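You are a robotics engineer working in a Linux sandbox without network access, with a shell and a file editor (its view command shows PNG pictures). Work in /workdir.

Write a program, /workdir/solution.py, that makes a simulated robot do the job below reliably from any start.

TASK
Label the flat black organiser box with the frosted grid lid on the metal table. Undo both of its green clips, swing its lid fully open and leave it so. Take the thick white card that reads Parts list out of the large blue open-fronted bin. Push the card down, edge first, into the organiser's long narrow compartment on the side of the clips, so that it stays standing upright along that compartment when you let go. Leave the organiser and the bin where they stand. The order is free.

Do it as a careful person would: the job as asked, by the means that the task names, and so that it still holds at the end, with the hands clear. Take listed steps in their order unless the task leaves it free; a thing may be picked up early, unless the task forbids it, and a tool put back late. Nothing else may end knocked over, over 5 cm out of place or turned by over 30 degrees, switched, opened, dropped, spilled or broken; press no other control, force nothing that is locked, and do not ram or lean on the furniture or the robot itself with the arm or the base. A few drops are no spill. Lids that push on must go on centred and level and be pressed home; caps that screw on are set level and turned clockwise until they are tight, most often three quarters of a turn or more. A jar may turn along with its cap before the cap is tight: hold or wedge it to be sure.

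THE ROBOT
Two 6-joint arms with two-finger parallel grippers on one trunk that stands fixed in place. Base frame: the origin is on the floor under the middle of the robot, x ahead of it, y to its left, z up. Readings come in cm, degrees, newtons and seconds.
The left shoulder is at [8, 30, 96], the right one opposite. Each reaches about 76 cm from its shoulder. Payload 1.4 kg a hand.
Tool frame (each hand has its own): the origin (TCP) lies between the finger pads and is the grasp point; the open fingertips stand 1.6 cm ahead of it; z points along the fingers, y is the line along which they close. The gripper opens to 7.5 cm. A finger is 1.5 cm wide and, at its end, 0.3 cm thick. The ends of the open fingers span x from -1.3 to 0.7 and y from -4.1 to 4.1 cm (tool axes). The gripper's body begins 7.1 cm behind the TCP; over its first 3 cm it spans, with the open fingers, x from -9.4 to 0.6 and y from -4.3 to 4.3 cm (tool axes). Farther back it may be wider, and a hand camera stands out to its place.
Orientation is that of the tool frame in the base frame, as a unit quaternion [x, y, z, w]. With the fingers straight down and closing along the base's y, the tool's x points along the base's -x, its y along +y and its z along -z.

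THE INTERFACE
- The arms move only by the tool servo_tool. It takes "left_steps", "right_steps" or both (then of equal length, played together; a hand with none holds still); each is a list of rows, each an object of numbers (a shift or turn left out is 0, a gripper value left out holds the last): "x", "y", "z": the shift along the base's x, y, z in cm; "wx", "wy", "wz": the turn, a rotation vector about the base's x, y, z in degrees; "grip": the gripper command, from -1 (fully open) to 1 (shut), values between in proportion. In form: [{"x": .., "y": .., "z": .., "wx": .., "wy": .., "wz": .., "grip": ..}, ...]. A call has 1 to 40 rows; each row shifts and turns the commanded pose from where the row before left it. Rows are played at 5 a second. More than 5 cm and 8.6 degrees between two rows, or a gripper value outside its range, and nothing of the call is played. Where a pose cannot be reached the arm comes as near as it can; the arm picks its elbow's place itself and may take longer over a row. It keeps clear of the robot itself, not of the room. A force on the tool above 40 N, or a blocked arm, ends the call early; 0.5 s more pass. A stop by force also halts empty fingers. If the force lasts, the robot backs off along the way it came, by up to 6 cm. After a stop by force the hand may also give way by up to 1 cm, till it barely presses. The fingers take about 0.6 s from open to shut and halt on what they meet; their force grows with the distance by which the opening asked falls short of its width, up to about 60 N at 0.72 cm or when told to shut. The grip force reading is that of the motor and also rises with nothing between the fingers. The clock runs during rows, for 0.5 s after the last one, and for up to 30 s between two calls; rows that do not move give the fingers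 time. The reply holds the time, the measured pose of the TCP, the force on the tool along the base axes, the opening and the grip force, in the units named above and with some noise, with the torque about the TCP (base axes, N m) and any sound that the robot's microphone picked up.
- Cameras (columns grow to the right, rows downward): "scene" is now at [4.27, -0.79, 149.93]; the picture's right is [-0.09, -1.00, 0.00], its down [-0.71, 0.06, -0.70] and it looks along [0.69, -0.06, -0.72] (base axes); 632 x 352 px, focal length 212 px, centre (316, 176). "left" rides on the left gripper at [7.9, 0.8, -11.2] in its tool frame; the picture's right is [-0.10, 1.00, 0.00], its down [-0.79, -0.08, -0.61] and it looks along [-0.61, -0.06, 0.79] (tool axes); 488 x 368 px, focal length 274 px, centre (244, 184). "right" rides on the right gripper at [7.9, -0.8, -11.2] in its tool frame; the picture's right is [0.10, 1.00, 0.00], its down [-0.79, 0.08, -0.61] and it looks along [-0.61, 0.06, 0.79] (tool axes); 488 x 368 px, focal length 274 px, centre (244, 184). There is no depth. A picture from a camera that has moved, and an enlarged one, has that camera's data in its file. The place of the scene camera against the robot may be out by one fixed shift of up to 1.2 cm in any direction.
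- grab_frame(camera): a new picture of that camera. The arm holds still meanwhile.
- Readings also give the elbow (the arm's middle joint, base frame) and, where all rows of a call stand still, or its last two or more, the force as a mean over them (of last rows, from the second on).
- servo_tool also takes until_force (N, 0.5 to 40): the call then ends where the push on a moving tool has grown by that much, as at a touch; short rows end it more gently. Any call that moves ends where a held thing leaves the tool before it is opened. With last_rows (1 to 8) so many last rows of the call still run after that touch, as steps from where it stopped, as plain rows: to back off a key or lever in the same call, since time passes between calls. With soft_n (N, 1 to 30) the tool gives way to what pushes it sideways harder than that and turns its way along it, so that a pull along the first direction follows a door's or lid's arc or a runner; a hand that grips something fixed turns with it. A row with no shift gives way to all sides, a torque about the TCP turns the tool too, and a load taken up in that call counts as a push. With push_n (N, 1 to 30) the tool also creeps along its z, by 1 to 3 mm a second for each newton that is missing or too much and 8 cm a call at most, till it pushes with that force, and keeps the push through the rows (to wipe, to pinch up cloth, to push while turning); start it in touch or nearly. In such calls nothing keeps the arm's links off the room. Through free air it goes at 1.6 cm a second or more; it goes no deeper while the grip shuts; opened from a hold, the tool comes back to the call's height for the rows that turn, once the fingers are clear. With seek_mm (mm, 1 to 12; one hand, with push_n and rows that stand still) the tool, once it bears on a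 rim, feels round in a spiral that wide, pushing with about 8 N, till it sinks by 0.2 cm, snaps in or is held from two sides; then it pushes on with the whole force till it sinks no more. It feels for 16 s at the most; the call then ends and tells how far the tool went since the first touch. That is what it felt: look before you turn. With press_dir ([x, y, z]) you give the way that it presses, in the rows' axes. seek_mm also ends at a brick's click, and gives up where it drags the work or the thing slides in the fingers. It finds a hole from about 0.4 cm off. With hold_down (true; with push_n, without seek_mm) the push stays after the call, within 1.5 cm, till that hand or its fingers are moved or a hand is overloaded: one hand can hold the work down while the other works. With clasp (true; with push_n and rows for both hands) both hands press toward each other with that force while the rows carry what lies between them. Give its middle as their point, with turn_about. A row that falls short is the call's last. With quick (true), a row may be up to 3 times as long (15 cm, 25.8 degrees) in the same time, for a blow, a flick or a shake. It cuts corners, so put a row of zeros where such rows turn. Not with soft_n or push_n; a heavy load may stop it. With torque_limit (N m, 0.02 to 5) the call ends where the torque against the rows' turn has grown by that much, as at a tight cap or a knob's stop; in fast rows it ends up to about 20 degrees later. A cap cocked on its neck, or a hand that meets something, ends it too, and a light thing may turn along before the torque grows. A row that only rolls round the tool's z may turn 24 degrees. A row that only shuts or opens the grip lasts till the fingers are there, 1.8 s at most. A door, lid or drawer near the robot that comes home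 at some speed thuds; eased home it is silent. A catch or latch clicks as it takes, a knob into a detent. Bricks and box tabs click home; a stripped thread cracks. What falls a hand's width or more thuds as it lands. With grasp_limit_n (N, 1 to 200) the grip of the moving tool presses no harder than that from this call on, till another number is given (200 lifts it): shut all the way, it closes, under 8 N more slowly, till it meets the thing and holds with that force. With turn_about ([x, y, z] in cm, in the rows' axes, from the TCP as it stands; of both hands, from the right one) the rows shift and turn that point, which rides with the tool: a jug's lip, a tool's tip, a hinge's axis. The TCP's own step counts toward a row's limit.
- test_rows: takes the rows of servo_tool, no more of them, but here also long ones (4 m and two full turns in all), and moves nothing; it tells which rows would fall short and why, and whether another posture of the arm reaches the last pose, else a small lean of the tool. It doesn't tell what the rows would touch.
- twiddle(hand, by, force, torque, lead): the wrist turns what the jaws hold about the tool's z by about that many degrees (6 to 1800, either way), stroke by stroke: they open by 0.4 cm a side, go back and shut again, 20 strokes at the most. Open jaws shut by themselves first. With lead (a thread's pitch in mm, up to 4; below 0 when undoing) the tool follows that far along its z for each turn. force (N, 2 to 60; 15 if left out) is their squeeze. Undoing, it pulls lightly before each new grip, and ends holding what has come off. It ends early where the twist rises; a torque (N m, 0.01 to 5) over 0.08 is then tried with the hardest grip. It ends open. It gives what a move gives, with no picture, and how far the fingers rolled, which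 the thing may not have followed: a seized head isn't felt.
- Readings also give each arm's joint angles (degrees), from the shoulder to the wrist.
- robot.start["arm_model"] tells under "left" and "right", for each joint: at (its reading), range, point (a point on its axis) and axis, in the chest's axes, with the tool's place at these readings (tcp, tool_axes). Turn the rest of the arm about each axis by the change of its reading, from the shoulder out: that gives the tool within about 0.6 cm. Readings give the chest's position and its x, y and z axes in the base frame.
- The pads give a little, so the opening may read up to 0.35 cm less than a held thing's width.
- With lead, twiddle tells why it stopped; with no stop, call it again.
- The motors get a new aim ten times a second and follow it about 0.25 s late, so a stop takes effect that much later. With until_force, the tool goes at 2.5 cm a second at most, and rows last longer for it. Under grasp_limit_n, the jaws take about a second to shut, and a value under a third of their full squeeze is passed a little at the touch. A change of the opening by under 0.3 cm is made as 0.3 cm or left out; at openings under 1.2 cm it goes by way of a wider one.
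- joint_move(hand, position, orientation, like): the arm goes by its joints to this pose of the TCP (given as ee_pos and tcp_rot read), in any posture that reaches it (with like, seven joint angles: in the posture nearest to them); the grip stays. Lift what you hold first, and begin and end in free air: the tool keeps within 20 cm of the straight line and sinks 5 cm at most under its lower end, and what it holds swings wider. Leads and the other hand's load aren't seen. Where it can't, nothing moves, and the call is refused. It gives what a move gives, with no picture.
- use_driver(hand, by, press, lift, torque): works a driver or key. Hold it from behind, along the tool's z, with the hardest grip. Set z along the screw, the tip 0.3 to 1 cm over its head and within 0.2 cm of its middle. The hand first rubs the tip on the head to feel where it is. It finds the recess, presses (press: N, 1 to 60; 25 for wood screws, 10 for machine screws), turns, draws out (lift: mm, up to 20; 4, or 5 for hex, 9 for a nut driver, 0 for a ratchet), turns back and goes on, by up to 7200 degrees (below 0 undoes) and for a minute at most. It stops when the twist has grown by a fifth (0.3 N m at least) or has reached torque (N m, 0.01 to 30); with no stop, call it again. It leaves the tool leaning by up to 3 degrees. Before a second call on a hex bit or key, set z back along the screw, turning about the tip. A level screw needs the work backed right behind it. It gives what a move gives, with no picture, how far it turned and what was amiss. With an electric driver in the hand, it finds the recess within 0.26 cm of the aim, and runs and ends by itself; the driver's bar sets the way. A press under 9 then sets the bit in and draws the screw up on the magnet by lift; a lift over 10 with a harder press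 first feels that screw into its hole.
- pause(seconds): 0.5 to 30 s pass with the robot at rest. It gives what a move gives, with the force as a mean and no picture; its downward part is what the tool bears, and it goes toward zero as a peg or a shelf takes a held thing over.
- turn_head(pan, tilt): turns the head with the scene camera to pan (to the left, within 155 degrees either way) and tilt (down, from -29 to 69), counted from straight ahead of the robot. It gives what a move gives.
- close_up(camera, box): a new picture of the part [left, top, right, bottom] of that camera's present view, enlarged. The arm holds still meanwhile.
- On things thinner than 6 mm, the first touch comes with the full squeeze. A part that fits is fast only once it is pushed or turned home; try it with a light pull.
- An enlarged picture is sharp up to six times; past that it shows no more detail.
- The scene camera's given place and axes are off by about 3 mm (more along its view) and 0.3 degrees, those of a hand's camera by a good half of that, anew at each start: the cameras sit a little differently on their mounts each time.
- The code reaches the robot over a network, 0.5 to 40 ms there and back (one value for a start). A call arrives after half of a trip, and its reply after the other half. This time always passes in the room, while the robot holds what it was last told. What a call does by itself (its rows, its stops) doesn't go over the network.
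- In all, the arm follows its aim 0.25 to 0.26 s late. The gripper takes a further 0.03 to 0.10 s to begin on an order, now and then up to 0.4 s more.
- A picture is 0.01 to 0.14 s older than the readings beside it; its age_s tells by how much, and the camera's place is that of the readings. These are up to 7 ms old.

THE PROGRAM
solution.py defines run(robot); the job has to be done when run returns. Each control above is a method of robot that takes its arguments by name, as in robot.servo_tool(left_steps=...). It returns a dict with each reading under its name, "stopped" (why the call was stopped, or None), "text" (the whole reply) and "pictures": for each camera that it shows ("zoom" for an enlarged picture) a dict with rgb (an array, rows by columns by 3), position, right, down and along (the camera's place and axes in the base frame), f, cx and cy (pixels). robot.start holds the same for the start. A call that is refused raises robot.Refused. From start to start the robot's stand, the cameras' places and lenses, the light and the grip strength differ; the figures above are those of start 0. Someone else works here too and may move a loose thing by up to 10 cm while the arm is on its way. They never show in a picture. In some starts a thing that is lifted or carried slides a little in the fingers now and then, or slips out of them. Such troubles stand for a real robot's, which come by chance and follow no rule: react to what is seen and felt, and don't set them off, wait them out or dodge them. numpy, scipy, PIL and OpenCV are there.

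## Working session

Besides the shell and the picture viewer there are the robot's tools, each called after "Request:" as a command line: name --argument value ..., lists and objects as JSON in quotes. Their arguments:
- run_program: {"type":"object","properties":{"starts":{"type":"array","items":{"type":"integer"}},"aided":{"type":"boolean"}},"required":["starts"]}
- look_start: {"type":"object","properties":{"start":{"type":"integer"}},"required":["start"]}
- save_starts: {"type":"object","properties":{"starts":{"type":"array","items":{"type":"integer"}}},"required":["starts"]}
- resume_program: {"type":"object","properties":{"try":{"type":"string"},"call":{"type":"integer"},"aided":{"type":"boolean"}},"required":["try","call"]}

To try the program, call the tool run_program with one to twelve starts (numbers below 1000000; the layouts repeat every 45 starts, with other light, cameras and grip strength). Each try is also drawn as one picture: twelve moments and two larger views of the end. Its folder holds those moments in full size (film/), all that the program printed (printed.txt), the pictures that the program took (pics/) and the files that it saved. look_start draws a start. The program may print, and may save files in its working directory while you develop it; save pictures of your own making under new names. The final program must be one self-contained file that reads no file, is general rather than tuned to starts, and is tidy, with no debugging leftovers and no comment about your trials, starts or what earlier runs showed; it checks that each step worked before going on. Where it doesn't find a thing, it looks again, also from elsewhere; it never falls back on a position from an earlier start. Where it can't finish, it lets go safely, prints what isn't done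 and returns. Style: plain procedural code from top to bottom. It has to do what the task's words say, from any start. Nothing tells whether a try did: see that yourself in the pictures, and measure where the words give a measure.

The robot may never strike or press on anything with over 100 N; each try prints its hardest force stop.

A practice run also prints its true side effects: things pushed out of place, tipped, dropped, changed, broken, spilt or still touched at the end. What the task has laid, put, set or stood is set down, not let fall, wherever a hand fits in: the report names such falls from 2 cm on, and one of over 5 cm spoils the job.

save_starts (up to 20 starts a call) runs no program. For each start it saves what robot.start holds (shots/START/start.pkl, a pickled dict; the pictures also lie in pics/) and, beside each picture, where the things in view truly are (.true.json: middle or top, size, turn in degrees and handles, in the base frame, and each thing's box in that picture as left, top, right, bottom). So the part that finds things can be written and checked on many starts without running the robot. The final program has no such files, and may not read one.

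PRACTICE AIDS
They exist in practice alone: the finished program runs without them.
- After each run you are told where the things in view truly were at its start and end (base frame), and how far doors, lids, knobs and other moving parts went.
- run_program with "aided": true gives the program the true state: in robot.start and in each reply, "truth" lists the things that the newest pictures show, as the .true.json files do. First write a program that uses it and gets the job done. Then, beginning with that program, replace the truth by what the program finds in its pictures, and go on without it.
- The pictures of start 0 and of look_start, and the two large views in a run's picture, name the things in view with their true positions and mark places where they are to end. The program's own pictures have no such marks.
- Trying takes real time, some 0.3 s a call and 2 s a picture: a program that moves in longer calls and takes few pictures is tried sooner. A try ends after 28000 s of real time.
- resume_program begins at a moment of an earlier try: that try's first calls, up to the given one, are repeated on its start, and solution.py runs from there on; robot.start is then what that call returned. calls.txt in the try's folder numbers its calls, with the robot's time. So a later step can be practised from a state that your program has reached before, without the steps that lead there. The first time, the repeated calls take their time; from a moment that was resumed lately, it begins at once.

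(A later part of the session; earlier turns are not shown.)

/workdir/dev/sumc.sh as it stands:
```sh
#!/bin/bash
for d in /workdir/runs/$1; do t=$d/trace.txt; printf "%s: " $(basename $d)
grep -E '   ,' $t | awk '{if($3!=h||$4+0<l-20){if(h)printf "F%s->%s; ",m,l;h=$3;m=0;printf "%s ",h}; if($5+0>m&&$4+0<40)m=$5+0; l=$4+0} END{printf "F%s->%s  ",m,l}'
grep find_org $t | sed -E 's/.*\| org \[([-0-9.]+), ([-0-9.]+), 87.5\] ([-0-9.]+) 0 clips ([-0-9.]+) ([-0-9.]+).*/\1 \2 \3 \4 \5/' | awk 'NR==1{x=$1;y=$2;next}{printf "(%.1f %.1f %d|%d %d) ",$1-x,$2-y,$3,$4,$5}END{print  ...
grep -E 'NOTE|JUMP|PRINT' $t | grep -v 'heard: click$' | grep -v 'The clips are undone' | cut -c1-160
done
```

Request:
run_program --starts '[112,114,115,116,1,98,104,4408,110,6610]' --aided true

```text
start 112: the program ran to its end; ended at 109 s after 92 calls; force stops 0; side effects: none; picture: runs/072_start112/film.png
truly, at the start (base frame, cm): near organiser front clip middle [45.7, -18.0, 89.3], turned to 0.0 degrees (shut 0.0, open 75.0); near organiser rear clip middle [45.7, -2.0, 89.3], turned to 0.0 degrees (shut 0.0, open 75.0); near organiser lid middle [53.6, -10.0, 90.4], turned to -0.0 degrees (shut 0.0, open 105.0); parts manual middle [56.0, 13.9, 93.6], turned -90.0 degrees; near organiser compartment top [50.3, -10.0, 85.4], turned 0.0 degrees; parts organiser middle [54.0, -10.0, 87.5], turned 0.0 degrees; stacking bin middle [56.0, 22.0, 91.2], turned -90.0 degrees; front pull cord middle [73.7, -17.5, 86.1]; lid pull block middle [78.5, -16.2, 86.8], turned -90.0 degrees; cabinet latch middle [42.6, 59.7, 59.5], turned to -0.0 degrees (shut 0.0, open 90.0); rear pull cord middle [80.5, -16.0, 86.2]; control cabinet door middle [43.0, 37.1, 47.0],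 turned to 0.0 degrees (shut 0.0, open 115.0)
truly, at the end (base frame, cm): near organiser front clip middle [44.2, -18.0, 87.1], turned to 74.3 degrees (shut 0.0, open 75.0); near organiser rear clip middle [44.3, -2.0, 87.0], turned to 75.0 degrees (shut 0.0, open 75.0); near organiser lid middle [53.7, -10.0, 90.4], turned to -0.0 degrees (shut 0.0, open 105.0); parts manual middle [56.0, 13.9, 93.6], turned -90.0 degrees; near organiser compartment top [50.4, -10.0, 85.4], turned 0.0 degrees; stacking bin middle [56.0, 22.0, 91.2], turned -90.0 degrees; parts organiser middle [54.1, -10.0, 87.5], turned 0.0 degrees
truly, parts that move: near organiser front clip turns from 0 (shut) to 75 (open) degrees: 0 at the start, 0 to 74.3 on the way, 74.3 at the end; near organiser rear clip turns from 0 (shut) to 75 (open) degrees: 0 at the start, 0 to 75 on the way, 75 at the end; near organiser lid turns from 0 (shut) to 105 (open) degrees: -0 at the start, -0 to -0 on the way, -0 at the end; cabinet latch turns from 0 (shut) to 90 (open) degrees: -0 at the start, -0 to -0 on the way, -0 at the end; control cabinet door turns from 0 (shut) to 115 (open) degrees: 0 at the start, 0 to 0 on the way, 0 at the end; waffle iron lid turns from 0 (shut) to 100 (open) degrees: -0 at the start, -0 to -0 on the way, -0 at the end; browning dial turns from 0 (shut) to 240 (open) degrees: 0 at the start, 0 to 0 on the way, 0 at the end

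start 114: the program ran to its end; ended at 104 s after 90 calls; force stops 0; side effects: none; picture: runs/072_start114/film.png
truly, at the start (base frame, cm): near organiser front clip middle [40.7, -18.0, 89.3], turned to 0.0 degrees (shut 0.0, open 75.0); near organiser rear clip middle [40.7, -2.0, 89.3], turned to 0.0 degrees (shut 0.0, open 75.0); near organiser lid middle [48.6, -10.0, 90.4], turned to -0.0 degrees (shut 0.0, open 105.0); parts manual middle [51.0, 13.9, 93.6], turned -90.0 degrees; parts organiser middle [49.0, -10.0, 87.5], turned 0.0 degrees; stacking bin middle [51.0, 22.0, 91.2], turned -90.0 degrees; front pull cord middle [68.7, -17.5, 86.1]; lid pull block middle [73.5, -16.2, 86.8], turned -90.0 degrees; rear pull cord middle [75.5, -16.0, 86.2]; waffle iron lid middle [79.5, -34.6, 92.5], turned to -0.0 degrees (shut 0.0, open 100.0); waffle iron middle [79.9, -34.6, 87.7], turned -90.0 degrees; browning dial middle [80.5, -34.6, 95.4], turned to 0.0 degrees (shut 0.0, open 240.0); cabinet latch middle [37.6, 59.7, 59.5], turned to -0.0 degrees (shut 0.0, open 90.0); round flask middle [71.8, 39.5, 91.8], turned -90.0 degrees; control cabinet door middle [38.0, 37.1, 47.0], turned to 0.0 degrees (shut 0.0, open 115.0); paper towel middle [82.8, -34.0, 85.0], its own corners [[65.8, -23.0, 85.0], [65.8, -45.0, 85.0], [99.8, -45.0, 85.0], [99.8, -23.0, 85.0]], 100% lying open
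truly, at the end (base frame, cm): near organiser front clip middle [39.2, -18.0, 87.0], turned to 75.0 degrees (shut 0.0, open 75.0); near organiser rear clip middle [39.2, -2.0, 87.0], turned to 75.0 degrees (shut 0.0, open 75.0); near organiser lid middle [48.6, -10.0, 90.4], turned to -0.0 degrees (shut 0.0, open 105.0); parts manual middle [51.0, 13.9, 93.6], turned -90.0 degrees; near organiser compartment top [45.3, -10.0, 85.4], turned 0.0 degrees; stacking bin middle [51.0, 22.0, 91.2], turned -90.0 degrees; parts organiser middle [49.0, -10.0, 87.5], turned 0.0 degrees
truly, parts that move: near organiser front clip turns from 0 (shut) to 75 (open) degrees: 0 at the start, 0 to 75 on the way, 75 at the end; near organiser rear clip turns from 0 (shut) to 75 (open) degrees: 0 at the start, 0 to 75 on the way, 75 at the end; near organiser lid turns from 0 (shut) to 105 (open) degrees: -0 at the start, -0 to -0 on the way, -0 at the end; waffle iron lid turns from 0 (shut) to 100 (open) degrees: -0 at the start, -0 to -0 on the way, -0 at the end; browning dial turns from 0 (shut) to 240 (open) degrees: 0 at the start, 0 to 0 on the way, 0 at the end; cabinet latch turns from 0 (shut) to 90 (open) degrees: -0 at the start, -0 to -0 on the way, -0 at the end; control cabinet door turns from 0 (shut) to 115 (open) degrees: 0 at the start, 0 to 0 on the way, 0 at the end

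start 115: the program ran to its end; ended at 111 s after 93 calls; force stops 0; side effects: none; picture: runs/072_start115/film.png
truly, at the start (base frame, cm): near organiser front clip middle [40.7, -13.0, 89.3], turned to 0.0 degrees (shut 0.0, open 75.0); near organiser rear clip middle [40.7, 3.0, 89.3], turned to 0.0 degrees (shut 0.0, open 75.0); near organiser lid middle [48.6, -5.0, 90.4], turned to -0.0 degrees (shut 0.0, open 105.0); parts manual middle [51.0, 18.9, 93.6], turned -90.0 degrees; stacking bin middle [51.0, 27.0, 91.2], turned -90.0 degrees; parts organiser middle [49.0, -5.0, 87.5], turned 0.0 degrees; front pull cord middle [68.7, -12.5, 86.1]; lid pull block middle [73.5, -11.2, 86.8], turned -90.0 degrees; waffle iron lid middle [79.5, -29.6, 92.5], turned to -0.0 degrees (shut 0.0, open 100.0); waffle iron middle [79.9, -29.6, 87.7], turned -90.0 degrees; rear pull cord middle [75.5, -11.0, 86.2]; browning dial middle [80.5, -29.6, 95.4], turned to 0.0 degrees (shut 0.0, open 240.0); paper towel middle [82.8, -29.0, 85.0], its own corners [[65.8, -18.0, 85.0], [65.8, -40.0, 85.0], [99.8, -40.0, 85.0], [99.8, -18.0, 85.0]], 100% lying open; round flask middle [71.8, 44.5, 91.8], turned -90.0 degrees; control cabinet door middle [38.0, 42.1, 47.0], turned to 0.0 degrees (shut 0.0, open 115.0)
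truly, at the end (base frame, cm): near organiser front clip middle [39.2, -13.0, 87.0], turned to 75.0 degrees (shut 0.0, open 75.0); near organiser rear clip middle [39.3, 3.0, 87.0], turned to 75.0 degrees (shut 0.0, open 75.0); near organiser lid middle [48.7, -5.0, 90.4], turned to -0.0 degrees (shut 0.0, open 105.0); parts manual middle [51.0, 18.9, 93.6], turned -90.0 degrees; near organiser compartment top [45.4, -5.0, 85.4], turned 0.0 degrees; stacking bin middle [51.0, 27.0, 91.2], turned -90.0 degrees; parts organiser middle [49.1, -5.0, 87.5], turned 0.0 degrees
truly, parts that move: near organiser front clip turns from 0 (shut) to 75 (open) degrees: 0 at the start, 0 to 75 on the way, 75 at the end; near organiser rear clip turns from 0 (shut) to 75 (open) degrees: 0 at the start, 0 to 75 on the way, 75 at the end; near organiser lid turns from 0 (shut) to 105 (open) degrees: -0 at the start, -0 to -0 on the way, -0 at the end; waffle iron lid turns from 0 (shut) to 100 (open) degrees: -0 at the start, -0 to -0 on the way, -0 at the end; browning dial turns from 0 (shut) to 240 (open) degrees: 0 at the start, 0 to 0 on the way, 0 at the end; control cabinet door turns from 0 (shut) to 115 (open) degrees: 0 at the start, 0 to 0 on the way, 0 at the end

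start 116: the program ran to its end; ended at 105 s after 88 calls; force stops 0; side effects: none; picture: runs/072_start116/film.png
truly, at the start (base frame, cm): near organiser front clip middle [45.7, -23.0, 89.3], turned to 0.0 degrees (shut 0.0, open 75.0); near organiser rear clip middle [45.7, -7.0, 89.3], turned to 0.0 degrees (shut 0.0, open 75.0); near organiser lid middle [53.6, -15.0, 90.4], turned to -0.0 degrees (shut 0.0, open 105.0); parts manual middle [56.0, 8.9, 93.6], turned -90.0 degrees; parts organiser middle [54.0, -15.0, 87.5], turned 0.0 degrees; stacking bin middle [56.0, 17.0, 91.2], turned -90.0 degrees; front pull cord middle [73.7, -22.5, 86.1]; lid pull block middle [78.5, -21.2, 86.8], turned -90.0 degrees; cabinet latch middle [42.6, 54.7, 59.5], turned to -0.0 degrees (shut 0.0, open 90.0); rear pull cord middle [80.5, -21.0, 86.2]; control cabinet door middle [43.0, 32.1, 47.0], turned to 0.0 degrees (shut 0.0, open 115.0)
truly, at the end (base frame, cm): near organiser front clip middle [44.2, -22.9, 87.0], turned to 75.0 degrees (shut 0.0, open 75.0); near organiser rear clip middle [44.2, -6.9, 87.1], turned to 72.7 degrees (shut 0.0, open 75.0); near organiser lid middle [53.7, -15.0, 90.4], turned to -0.0 degrees (shut 0.0, open 105.0); parts manual middle [56.0, 8.9, 93.6], turned -90.0 degrees; near organiser compartment top [50.4, -15.0, 85.4], turned 0.0 degrees; stacking bin middle [56.0, 17.0, 91.2], turned -90.0 degrees; parts organiser middle [54.1, -15.0, 87.5], turned 0.0 degrees
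truly, parts that move: near organiser front clip turns from 0 (shut) to 75 (open) degrees: 0 at the start, 0 to 75 on the way, 75 at the end; near organiser rear clip turns from 0 (shut) to 75 (open) degrees: 0 at the start, 0 to 75 on the way, 72.7 at the end; near organiser lid turns from 0 (shut) to 105 (open) degrees: -0 at the start, -0 to -0 on the way, -0 at the end; cabinet latch turns from 0 (shut) to 90 (open) degrees: -0 at the start, -0 to -0 on the way, -0 at the end; control cabinet door turns from 0 (shut) to 115 (open) degrees: 0 at the start, 0 to 0 on the way, 0 at the end; waffle iron lid turns from 0 (shut) to 100 (open) degrees: -0 at the start, -0 to -0 on the way, -0 at the end; browning dial turns from 0 (shut) to 240 (open) degrees: 0 at the start, 0 to 0 on the way, 0 at the end

start 1: the program ran to its end; ended at 115 s after 97 calls; force stops 0; side effects: none; picture: runs/072_start1/film.png
truly, at the start (base frame, cm): near organiser front clip middle [45.7, -23.0, 89.3], turned to 0.0 degrees (shut 0.0, open 75.0); near organiser rear clip middle [45.7, -7.0, 89.3], turned to 0.0 degrees (shut 0.0, open 75.0); near organiser lid middle [53.6, -15.0, 90.4], turned to -0.0 degrees (shut 0.0, open 105.0); parts manual middle [56.0, 8.9, 93.6], turned -90.0 degrees; parts organiser middle [54.0, -15.0, 87.5], turned 0.0 degrees; stacking bin middle [56.0, 17.0, 91.2], turned -90.0 degrees; front pull cord middle [73.7, -22.5, 86.1]; lid pull block middle [78.5, -21.2, 86.8], turned -90.0 degrees; cabinet latch middle [42.6, 54.7, 59.5], turned to -0.0 degrees (shut 0.0, open 90.0); rear pull cord middle [80.5, -21.0, 86.2]; control cabinet door middle [43.0, 32.1, 47.0], turned to 0.0 degrees (shut 0.0, open 115.0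)
truly, at the end (base frame, cm): near organiser front clip middle [44.4, -22.8, 87.0], turned to 75.0 degrees (shut 0.0, open 75.0); near organiser rear clip middle [44.3, -6.8, 87.0], turned to 74.9 degrees (shut 0.0, open 75.0); near organiser lid middle [53.8, -14.8, 90.4], turned to -0.0 degrees (shut 0.0, open 105.0); parts manual middle [56.0, 8.9, 93.6], turned -90.0 degrees; near organiser compartment top [50.5, -14.8, 85.4], turned 0.0 degrees; parts organiser middle [54.2, -14.8, 87.5], turned 0.0 degrees; stacking bin middle [56.0, 17.0, 91.2], turned -90.0 degrees
truly, parts that move: near organiser front clip turns from 0 (shut) to 75 (open) degrees: 0 at the start, 0 to 75 on the way, 75 at the end; near organiser rear clip turns from 0 (shut) to 75 (open) degrees: 0 at the start, 0 to 75 on the way, 74.9 at the end; near organiser lid turns from 0 (shut) to 105 (open) degrees: -0 at the start, -0 to -0 on the way, -0 at the end; cabinet latch turns from 0 (shut) to 90 (open) degrees: -0 at the start, -0 to -0 on the way, -0 at the end; control cabinet door turns from 0 (shut) to 115 (open) degrees: 0 at the start, 0 to 0 on the way, 0 at the end; waffle iron lid turns from 0 (shut) to 100 (open) degrees: -0 at the start, -0 to -0 on the way, -0 at the end; browning dial turns from 0 (shut) to 240 (open) degrees: 0 at the start, 0 to 0 on the way, 0 at the end

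start 98: the program ran to its end; ended at 112 s after 92 calls; force stops 0; side effects: none; picture: runs/072_start98/film.png
truly, at the start (base frame, cm): near organiser front clip middle [50.7, -18.0, 89.3], turned to 0.0 degrees (shut 0.0, open 75.0); near organiser rear clip middle [50.7, -2.0, 89.3], turned to 0.0 degrees (shut 0.0, open 75.0); near organiser lid middle [58.6, -10.0, 90.4], turned to -0.0 degrees (shut 0.0, open 105.0); parts manual middle [61.0, 13.9, 93.6], turned -90.0 degrees; stacking bin middle [61.0, 22.0, 91.2], turned -90.0 degrees; parts organiser middle [59.0, -10.0, 87.5], turned 0.0 degrees; front pull cord middle [78.7, -17.5, 86.1]; cabinet latch middle [47.6, 59.7, 59.5], turned to -0.0 degrees (shut 0.0, open 90.0); control cabinet door middle [48.0, 37.1, 47.0], turned to 0.0 degrees (shut 0.0, open 115.0); round flask middle [81.8, 39.5, 91.8], turned -90.0 degrees
truly, at the end (base frame, cm): near organiser front clip middle [49.3, -17.9, 87.0], turned to 75.0 degrees (shut 0.0, open 75.0); near organiser rear clip middle [49.5, -1.9, 87.0], turned to 75.0 degrees (shut 0.0, open 75.0); near organiser lid middle [58.8, -10.0, 90.4], turned to -0.0 degrees (shut 0.0, open 105.0); parts manual middle [61.0, 13.9, 93.6], turned -90.0 degrees; near organiser compartment top [55.5, -10.0, 85.4], turned 0.0 degrees; stacking bin middle [61.0, 22.0, 91.2], turned -90.0 degrees
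truly, parts that move: near organiser front clip turns from 0 (shut) to 75 (open) degrees: 0 at the start, 0 to 75 on the way, 75 at the end; near organiser rear clip turns from 0 (shut) to 75 (open) degrees: 0 at the start, 0 to 75 on the way, 75 at the end; near organiser lid turns from 0 (shut) to 105 (open) degrees: -0 at the start, -0 to -0 on the way, -0 at the end; cabinet latch turns from 0 (shut) to 90 (open) degrees: -0 at the start, -0 to -0 on the way, -0 at the end; control cabinet door turns from 0 (shut) to 115 (open) degrees: 0 at the start, 0 to 0 on the way, 0 at the end; waffle iron lid turns from 0 (shut) to 100 (open) degrees: -0 at the start, -0 to -0 on the way, -0 at the end; browning dial turns from 0 (shut) to 240 (open) degrees: 0 at the start, 0 to 0 on the way, 0 at the end

start 104: the program ran to its end; ended at 112 s after 95 calls; force stops 0; side effects: none; picture: runs/072_start104/film.png
truly, at the start (base frame, cm): near organiser front clip middle [40.7, -18.0, 89.3], turned to 0.0 degrees (shut 0.0, open 75.0); near organiser rear clip middle [40.7, -2.0, 89.3], turned to 0.0 degrees (shut 0.0, open 75.0); near organiser lid middle [48.6, -10.0, 90.4], turned to -0.0 degrees (shut 0.0, open 105.0); parts manual middle [51.0, 13.9, 93.6], turned -90.0 degrees; parts organiser middle [49.0, -10.0, 87.5], turned 0.0 degrees; stacking bin middle [51.1, 22.0, 91.2], turned -90.0 degrees; front pull cord middle [68.7, -17.5, 86.1]; lid pull block middle [73.5, -16.2, 86.8], turned -90.0 degrees; rear pull cord middle [75.5, -16.0, 86.2]; waffle iron lid middle [79.5, -34.6, 92.5], turned to -0.0 degrees (shut 0.0, open 100.0); waffle iron middle [79.9, -34.6, 87.7], turned -90.0 degrees; browning dial middle [80.5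, -34.6, 95.4], turned to 0.0 degrees (shut 0.0, open 240.0); cabinet latch middle [37.6, 59.7, 59.5], turned to -0.0 degrees (shut 0.0, open 90.0); round flask middle [71.8, 39.5, 91.8], turned -90.0 degrees; control cabinet door middle [38.0, 37.1, 47.0], turned to 0.0 degrees (shut 0.0, open 115.0); paper towel middle [82.8, -34.0, 85.0], its own corners [[65.8, -23.0, 85.0], [65.8, -45.0, 85.0], [99.8, -45.0, 85.0], [99.8, -23.0, 85.0]], 100% lying open
truly, at the end (base frame, cm): near organiser front clip middle [39.6, -18.0, 87.0], turned to 75.0 degrees (shut 0.0, open 75.0); near organiser rear clip middle [39.4, -2.0, 87.0], turned to 75.0 degrees (shut 0.0, open 75.0); near organiser lid middle [48.9, -9.9, 90.4], turned to -0.0 degrees (shut 0.0, open 105.0); parts manual middle [51.0, 13.9, 93.6], turned -90.0 degrees; near organiser compartment top [45.6, -9.9, 85.4], turned 1.0 degrees; stacking bin middle [51.1, 22.0, 91.2], turned -90.0 degrees; parts organiser middle [49.3, -9.9, 87.5], turned 1.0 degrees
truly, parts that move: near organiser front clip turns from 0 (shut) to 75 (open) degrees: 0 at the start, 0 to 75 on the way, 75 at the end; near organiser rear clip turns from 0 (shut) to 75 (open) degrees: 0 at the start, 0 to 75 on the way, 75 at the end; near organiser lid turns from 0 (shut) to 105 (open) degrees: -0 at the start, -0 to -0 on the way, -0 at the end; waffle iron lid turns from 0 (shut) to 100 (open) degrees: -0 at the start, -0 to -0 on the way, -0 at the end; browning dial turns from 0 (shut) to 240 (open) degrees: 0 at the start, 0 to 0 on the way, 0 at the end; cabinet latch turns from 0 (shut) to 90 (open) degrees: -0 at the start, -0 to -0 on the way, -0 at the end; control cabinet door turns from 0 (shut) to 115 (open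) degrees: 0 at the start, 0 to 0 on the way, 0 at the end

start 4408: the program ran to its end; ended at 114 s after 93 calls; force stops 0; side effects: none; picture: runs/072_start4408/film.png
truly, at the start (base frame, cm): near organiser front clip middle [50.7, -18.0, 89.3], turned to 0.0 degrees (shut 0.0, open 75.0); near organiser rear clip middle [50.7, -2.0, 89.3], turned to 0.0 degrees (shut 0.0, open 75.0); near organiser lid middle [58.6, -10.0, 90.4], turned to -0.0 degrees (shut 0.0, open 105.0); parts manual middle [61.0, 13.9, 93.6], turned -90.0 degrees; near organiser compartment top [55.3, -10.0, 85.4], turned 0.0 degrees; stacking bin middle [61.1, 22.0, 91.2], turned -90.0 degrees; parts organiser middle [59.0, -10.0, 87.5], turned 0.0 degrees; front pull cord middle [78.7, -17.5, 86.1]; cabinet latch middle [47.6, 59.7, 59.5], turned to -0.0 degrees (shut 0.0, open 90.0); control cabinet door middle [48.0, 37.1, 47.0], turned to 0.0 degrees (shut 0.0, open 115.0); round flask middle [81.8, 39.5, 91.8], turned -90.0 degrees
truly, at the end (base frame, cm): near organiser front clip middle [50.7, -17.9, 87.0], turned to 75.0 degrees (shut 0.0, open 75.0); near organiser rear clip middle [50.8, -1.9, 87.0], turned to 75.0 degrees (shut 0.0, open 75.0); near organiser lid middle [60.2, -9.9, 90.4], turned to -0.0 degrees (shut 0.0, open 105.0); parts manual middle [61.0, 13.9, 93.6], turned -90.0 degrees; near organiser compartment top [56.9, -9.9, 85.4], turned 0.0 degrees; stacking bin middle [61.1, 22.0, 91.2], turned -90.0 degrees
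truly, parts that move: near organiser front clip turns from 0 (shut) to 75 (open) degrees: 0 at the start, 0 to 75 on the way, 75 at the end; near organiser rear clip turns from 0 (shut) to 75 (open) degrees: 0 at the start, 0 to 75 on the way, 75 at the end; near organiser lid turns from 0 (shut) to 105 (open) degrees: -0 at the start, -0 to -0 on the way, -0 at the end; cabinet latch turns from 0 (shut) to 90 (open) degrees: -0 at the start, -0 to -0 on the way, -0 at the end; control cabinet door turns from 0 (shut) to 115 (open) degrees: 0 at the start, 0 to 0 on the way, 0 at the end; waffle iron lid turns from 0 (shut) to 100 (open) degrees: -0 at the start, -0 to -0 on the way, -0 at the end; browning dial turns from 0 (shut) to 240 (open) degrees: 0 at the start, 0 to 0 on the way, 0 at the end

start 110: the program ran to its end; ended at 159 s after 129 calls; force stops 0; side effects: none; picture: runs/072_start110/film.png
truly, at the start (base frame, cm): near organiser front clip middle [40.7, -13.0, 89.3], turned to 0.0 degrees (shut 0.0, open 75.0); near organiser rear clip middle [40.7, 3.0, 89.3], turned to 0.0 degrees (shut 0.0, open 75.0); near organiser lid middle [48.6, -5.0, 90.4], turned to -0.0 degrees (shut 0.0, open 105.0); parts manual middle [51.0, 18.9, 93.6], turned -90.0 degrees; stacking bin middle [51.0, 27.0, 91.2], turned -90.0 degrees; parts organiser middle [49.0, -5.0, 87.5], turned 0.0 degrees; front pull cord middle [68.7, -12.5, 86.1]; lid pull block middle [73.5, -11.2, 86.8], turned -90.0 degrees; waffle iron lid middle [79.5, -29.6, 92.5], turned to -0.0 degrees (shut 0.0, open 100.0); waffle iron middle [79.9, -29.6, 87.7], turned -90.0 degrees; rear pull cord middle [75.5, -11.0, 86.2]; browning dial middle [80.5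, -29.6, 95.4], turned to 0.0 degrees (shut 0.0, open 240.0); paper towel middle [82.8, -29.0, 85.0], its own corners [[65.8, -18.0, 85.0], [65.8, -40.0, 85.0], [99.8, -40.0, 85.0], [99.8, -18.0, 85.0]], 100% lying open; round flask middle [71.8, 44.5, 91.8], turned -90.0 degrees; control cabinet door middle [38.0, 42.1, 47.0], turned to 0.0 degrees (shut 0.0, open 115.0)
truly, at the end (base frame, cm): near organiser front clip middle [39.5, -13.0, 87.0], turned to 75.0 degrees (shut 0.0, open 75.0); near organiser rear clip middle [39.3, 3.0, 87.1], turned to 72.9 degrees (shut 0.0, open 75.0); near organiser lid middle [48.9, -4.9, 90.4], turned to -0.0 degrees (shut 0.0, open 105.0); parts manual middle [51.0, 18.9, 93.6], turned -90.0 degrees; near organiser compartment top [45.6, -5.0, 85.4], turned 1.0 degrees; stacking bin middle [51.0, 27.0, 91.2], turned -90.0 degrees; parts organiser middle [49.3, -4.9, 87.5], turned 1.0 degrees
truly, parts that move: near organiser front clip turns from 0 (shut) to 75 (open) degrees: 0 at the start, 0 to 75 on the way, 75 at the end; near organiser rear clip turns from 0 (shut) to 75 (open) degrees: 0 at the start, 0 to 72.9 on the way, 72.9 at the end; near organiser lid turns from 0 (shut) to 105 (open) degrees: -0 at the start, -0 to -0 on the way, -0 at the end; waffle iron lid turns from 0 (shut) to 100 (open) degrees: -0 at the start, -0 to -0 on the way, -0 at the end; browning dial turns from 0 (shut) to 240 (open) degrees: 0 at the start, 0 to 0 on the way, 0 at the end; control cabinet door turns from 0 (shut) to 115 (open) degrees: 0 at the start, 0 to 0 on the way, 0 at the end
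Looking again: the left hand was stopped: stopped in row 4 (left hand): the held thing left the tool; the commanded pose is now the measured one

start 6610: the program ran to its end; ended at 118 s after 98 calls; force stops 0; side effects: none; picture: runs/072_start6610/film.png
truly, at the start (base frame, cm): near organiser front clip middle [40.7, -18.0, 89.3], turned to 0.0 degrees (shut 0.0, open 75.0); near organiser rear clip middle [40.7, -2.0, 89.3], turned to 0.0 degrees (shut 0.0, open 75.0); near organiser lid middle [48.6, -10.0, 90.4], turned to -0.0 degrees (shut 0.0, open 105.0); parts manual middle [51.0, 13.9, 93.6], turned -90.0 degrees; parts organiser middle [49.0, -10.0, 87.5], turned 0.0 degrees; stacking bin middle [51.0, 22.0, 91.2], turned -90.0 degrees; front pull cord middle [68.7, -17.5, 86.1]; lid pull block middle [73.5, -16.2, 86.8], turned -90.0 degrees; rear pull cord middle [75.5, -16.0, 86.2]; waffle iron lid middle [79.5, -34.6, 92.5], turned to -0.0 degrees (shut 0.0, open 100.0); waffle iron middle [79.9, -34.6, 87.7], turned -90.0 degrees; browning dial middle [80.5, -34.6, 95.4], turned to 0.0 degrees (shut 0.0, open 240.0); cabinet latch middle [37.6, 59.7, 59.5], turned to -0.0 degrees (shut 0.0, open 90.0); round flask middle [71.8, 39.5, 91.8], turned -90.0 degrees; control cabinet door middle [38.0, 37.1, 47.0], turned to 0.0 degrees (shut 0.0, open 115.0); paper towel middle [82.8, -34.0, 85.0], its own corners [[65.8, -23.0, 85.0], [65.8, -45.0, 85.0], [99.8, -45.0, 85.0], [99.8, -23.0, 85.0]], 100% lying open
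truly, at the end (base frame, cm): near organiser front clip middle [40.8, -18.1, 87.0], turned to 75.0 degrees (shut 0.0, open 75.0); near organiser rear clip middle [39.7, -2.1, 87.0], turned to 75.0 degrees (shut 0.0, open 75.0); near organiser lid middle [49.7, -9.4, 90.4], turned to -0.0 degrees (shut 0.0, open 105.0); parts manual middle [51.0, 13.9, 93.6], turned -90.0 degrees; near organiser compartment top [46.4, -9.7, 85.4], turned 4.0 degrees; stacking bin middle [51.0, 22.0, 91.2], turned -90.0 degrees; parts organiser middle [50.1, -9.4, 87.5], turned 4.0 degrees
truly, parts that move: near organiser front clip turns from 0 (shut) to 75 (open) degrees: 0 at the start, 0 to 75 on the way, 75 at the end; near organiser rear clip turns from 0 (shut) to 75 (open) degrees: 0 at the start, 0 to 75 on the way, 75 at the end; near organiser lid turns from 0 (shut) to 105 (open) degrees: -0 at the start, -0 to -0 on the way, -0 at the end; waffle iron lid turns from 0 (shut) to 100 (open) degrees: -0 at the start, -0 to -0 on the way, -0 at the end; browning dial turns from 0 (shut) to 240 (open) degrees: 0 at the start, 0 to 0 on the way, 0 at the end; cabinet latch turns from 0 (shut) to 90 (open) degrees: -0 at the start, -0 to -0 on the way, -0 at the end; control cabinet door turns from 0 (shut) to 115 (open) degrees: 0 at the start, 0 to 0 on the way, 0 at the end
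```

```bash
cd /workdir && cp dev/sol_069.py solution.py; dev/sumc.sh '072_*' | grep -v NOTE | cut -c1-150; grep GRIP runs/072_*/trace.txt | sed -E 's/runs.072_start//; s/.trace.txt//; s/short None//' | cut -c1-70
```

```text
072_start1: right F3->80; left F4->82  (0.2 0.2 0|75 0) (0.2 0.2 0|75 74) 
072_start104: left F5->79; right F5->78  (0.0 0.0 0|0 75) (0.3 0.1 1|75 75) 
072_start110: right F5->81; left F4.5->83  (0.3 0.0 1|75 0) (0.3 0.1 1|75 0) (0.3 0.1 1|75 72) 
   99 PRINT Looking again: the left hand was stopped: stopped in row 4 (left hand): the held thing left the tool; the commanded pose is now the measur
072_start112: left F4->83; right F4.5->84  (0.0 0.0 0|0 75) (0.1 0.0 0|74 75) 
072_start114: left F4->83; right F4->81  (0.0 0.0 0|0 75) (0.0 0.0 0|75 75) 
072_start115: left F4.5->83; right F6->82  (0.0 0.0 0|0 75) (0.1 0.0 0|75 75) 
072_start116: right F4.5->80; left F5->81  (0.0 0.0 0|75 0) (0.1 0.0 0|75 72) 
072_start4408: right F7.5->76; left F7->77  (0.8 0.5 3|75 0) (1.6 0.1 0|75 75) 
072_start6610: left F6->78; right F10.5->82  (0.1 0.0 0|0 75) (1.1 0.6 4|75 75) 
072_start98: left F7->81; right F4.5->71  (0.2 0.0 0|0 75) (0.2 0.0 0|75 75) 
1:   36 GRIP right  err [ 0.14  0.02 -0.01] 4.0 | org [54.0, -15.0, 87
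1:   91 GRIP left  err [-0.03  0.19 -0.25] 4.0 | org [54.2, -14.8, 87.
104:   33 GRIP left  err [-0.13 -0.05  0.19] 3.99 | org [49.0, -10.0, 
104:   86 GRIP right  err [-0.09 -0.12 -0.12] 3.99 | org [49.0, -10.0,
110:   37 GRIP right  err [ 0.12  0.02 -0.01] 3.99 | org [49.0, -5.0, 
110:   91 GRIP left  err [-0.07  0.18 -0.16] 3.96 | org [49.3, -4.9, 8
110:  138 GRIP left  err [ 0.13 -0.15  0.23] 3.99 | org [49.3, -4.9, 8
112:   35 GRIP left  err [ 0.14 -0.03  0.03] 3.98 | org [54.0, -10.0, 
112:   88 GRIP right  err [ 0.08  0.03 -0.  ] 3.98 | org [54.1, -10.0,
114:   34 GRIP left  err [-0.01 -0.13  0.02] 3.98 | org [49.0, -10.0, 
114:   84 GRIP right  err [-0.01  0.01 -0.01] 3.98 | org [49.0, -10.0,
115:   34 GRIP left  err [ 0.02 -0.17  0.11] 3.98 | org [49.0, -5.0, 8
115:   85 GRIP right  err [ 0.09  0.07 -0.01] 3.98 | org [49.0, -5.0, 
116:   31 GRIP right  err [0.15 0.13 0.23] 3.99 | org [54.0, -15.0, 87
116:   81 GRIP left  err [0.16 0.11 0.13] 3.99 | org [54.0, -15.0, 87.
4408:   32 GRIP right  err [-0.05  0.06  0.29] 4.0 | org [59.0, -10.0,
4408:   88 GRIP left  err [-0.12 -0.1   0.52] 4.0 | org [59.8, -9.5, 8
6610:   35 GRIP left  err [ 0.12 -0.32  0.34] 3.98 | org [49.0, -10.0,
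6610:   89 GRIP right  err [-0.2   0.04  0.31] 3.98 | org [49.1, -10.0
98:   36 GRIP left  err [ 0.11 -0.09  0.12] 3.99 | org [59.0, -10.0, 8
98:   92 GRIP right  err [0.22 0.05 0.13] 3.98 | org [59.2, -10.0, 87.
```

```bash
cd /workdir && cp dev/sol.py solution.py && cp dev/sol.py dev/sol_073.py && awk 'length>120' solution.py; sed -n 510,592p solution.py
```

```text
# ---------------------------------------------------------------- the clips

def grip_clip(robot, hand):
    """Hold the clip lightly, so that it can turn in the fingers; a short squeeze centres a hand that sticks."""
    grip(robot, hand, 0, force=12)
    if readings[hand + "_finger_gap"] > 4.2:
        grip(robot, hand, 0, force=24)
        grip(robot, hand, 0, force=12)
    if not 3.4 < readings[hand + "_finger_gap"] < 4.5:
        raise RuntimeError("the fingers missed the clip")


def swing_clip(robot, hand, box, pivot, first):
    """Pull the gripped clip from its first angle round to its stop, harder where its catch holds it.

    Past the catch, a slight push toward the pivot keeps the clip in the fingers.
    """
    start, start_axes = tool(hand)
    arm = np.array([-0.85, 0, 3.75])
    held = start_axes.T @ (pivot + box["axes"] @ turned(y=-first) @ arm - start)
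    aim, aim_axes, force, last = start, start_axes, 1.5, first
    for _ in range(30):
        position, axes = tool(hand)
        now = box["axes"].T @ (position + axes @ held - pivot)
        angle = np.degrees(np.arctan2(-now[0], now[2]) - np.arctan2(-arm[0], arm[2]))
        if angle > 84 or force > (3 if angle > 62 else 13):
            break
        force, last = (force + 1 if angle - last < 4 else 2), angle
        goal = min(angle + 8, 80)
        pull = turned(y=-angle - 12) @ [-force, 0, -1.5] if angle > 19 else turned(y=5) @ [-force, 0, 0]
        give, give_turn = give_for(robot, hand, box["axes"] @ pull)
        axes = turned(*box["axes"][:, 1] * -0.3 * (goal - first)) @ start_axes
        position = pivot + box["axes"] @ turned(y=-goal) @ arm - axes @ held + give
        axes = turned(*give_turn) @ axes
        shift(robot, hand, position - aim, turn_between(aim_axes, axes), step=0.6)
        aim, aim_axes = position, axes
    position, axes = tool(hand)
    shift(robot, hand, position - aim, turn_between(aim_axes, axes))


def clips_undone(box):
    return min(box["clips"]) > 67


def undo_clip(robot, box):
    """One hand holds the light box down by its lid while the other takes a shut clip by its sides."""
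    first, y = min(zip(box["clips"], CLIP_Y))
    side = np.sign(y)
    hand, holder = ("left", "right") if side > 0 else ("right", "left")
    rest = on(box, [-2.3, -4.5 * side, 6.1])
    holding = pointing(pitch_to_reach(holder, rest, 22), box["yaw"] + 35 * side)
    rest = rest - holding @ [0.3, 0, 1.6]
    pivot = on(box, CLIP_PIVOT + [0, y, 0])
    top = pivot + box["axes"] @ turned(y=-first) @ [-0.5, 0, 3.55]
    working = pointing(pitch_to_reach(hand, top, 35), box["yaw"])
    deeper = np.clip((first - 15) / 25, 0, 1)  # a half-open clip points at the fingers and offers less to hold
    top = top + (deeper - 1.6) * working[:, 2]

    grip(robot, holder, 0)
    move(robot, holder, on(box, [-16, -8 * side, 16]), holding)
    move(robot, holder, rest + [0, 0, 5], holding, passes=2)
    grip(robot, hand, 7.5)
    move(robot, hand, on(box, [-18, 1.5 * y, 14]), working)
    move(robot, hand, on(box, [-12.5, y, 9]), working, passes=2)
    sight_clips(robot, hand, box)

    touch_down(robot, holder)
    press, press_turn = give_for(robot, holder, [0, 0, -12])
    try:
        shift(robot, holder, press, press_turn, step=0.5)
        off, tilt = sight_clips(robot, hand, box)
        grip(robot, hand, 5.6)
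        move(robot, hand, top - off - 1.5 * working[:, 2], tilt.T @ working, passes=2)
        move(robot, hand, top - off, tilt.T @ working, passes=2, step=0.5)
        grip_clip(robot, hand)
        swing_clip(robot, hand, box, pivot - off, first)
    finally:
        grip(robot, hand, 5.6)
        shift(robot, hand, box["axes"] @ [-3, 0, 5])
        shift(robot, holder, -press, -press_turn, step=1)
        shift(robot, holder, [0, 0, 5])
```

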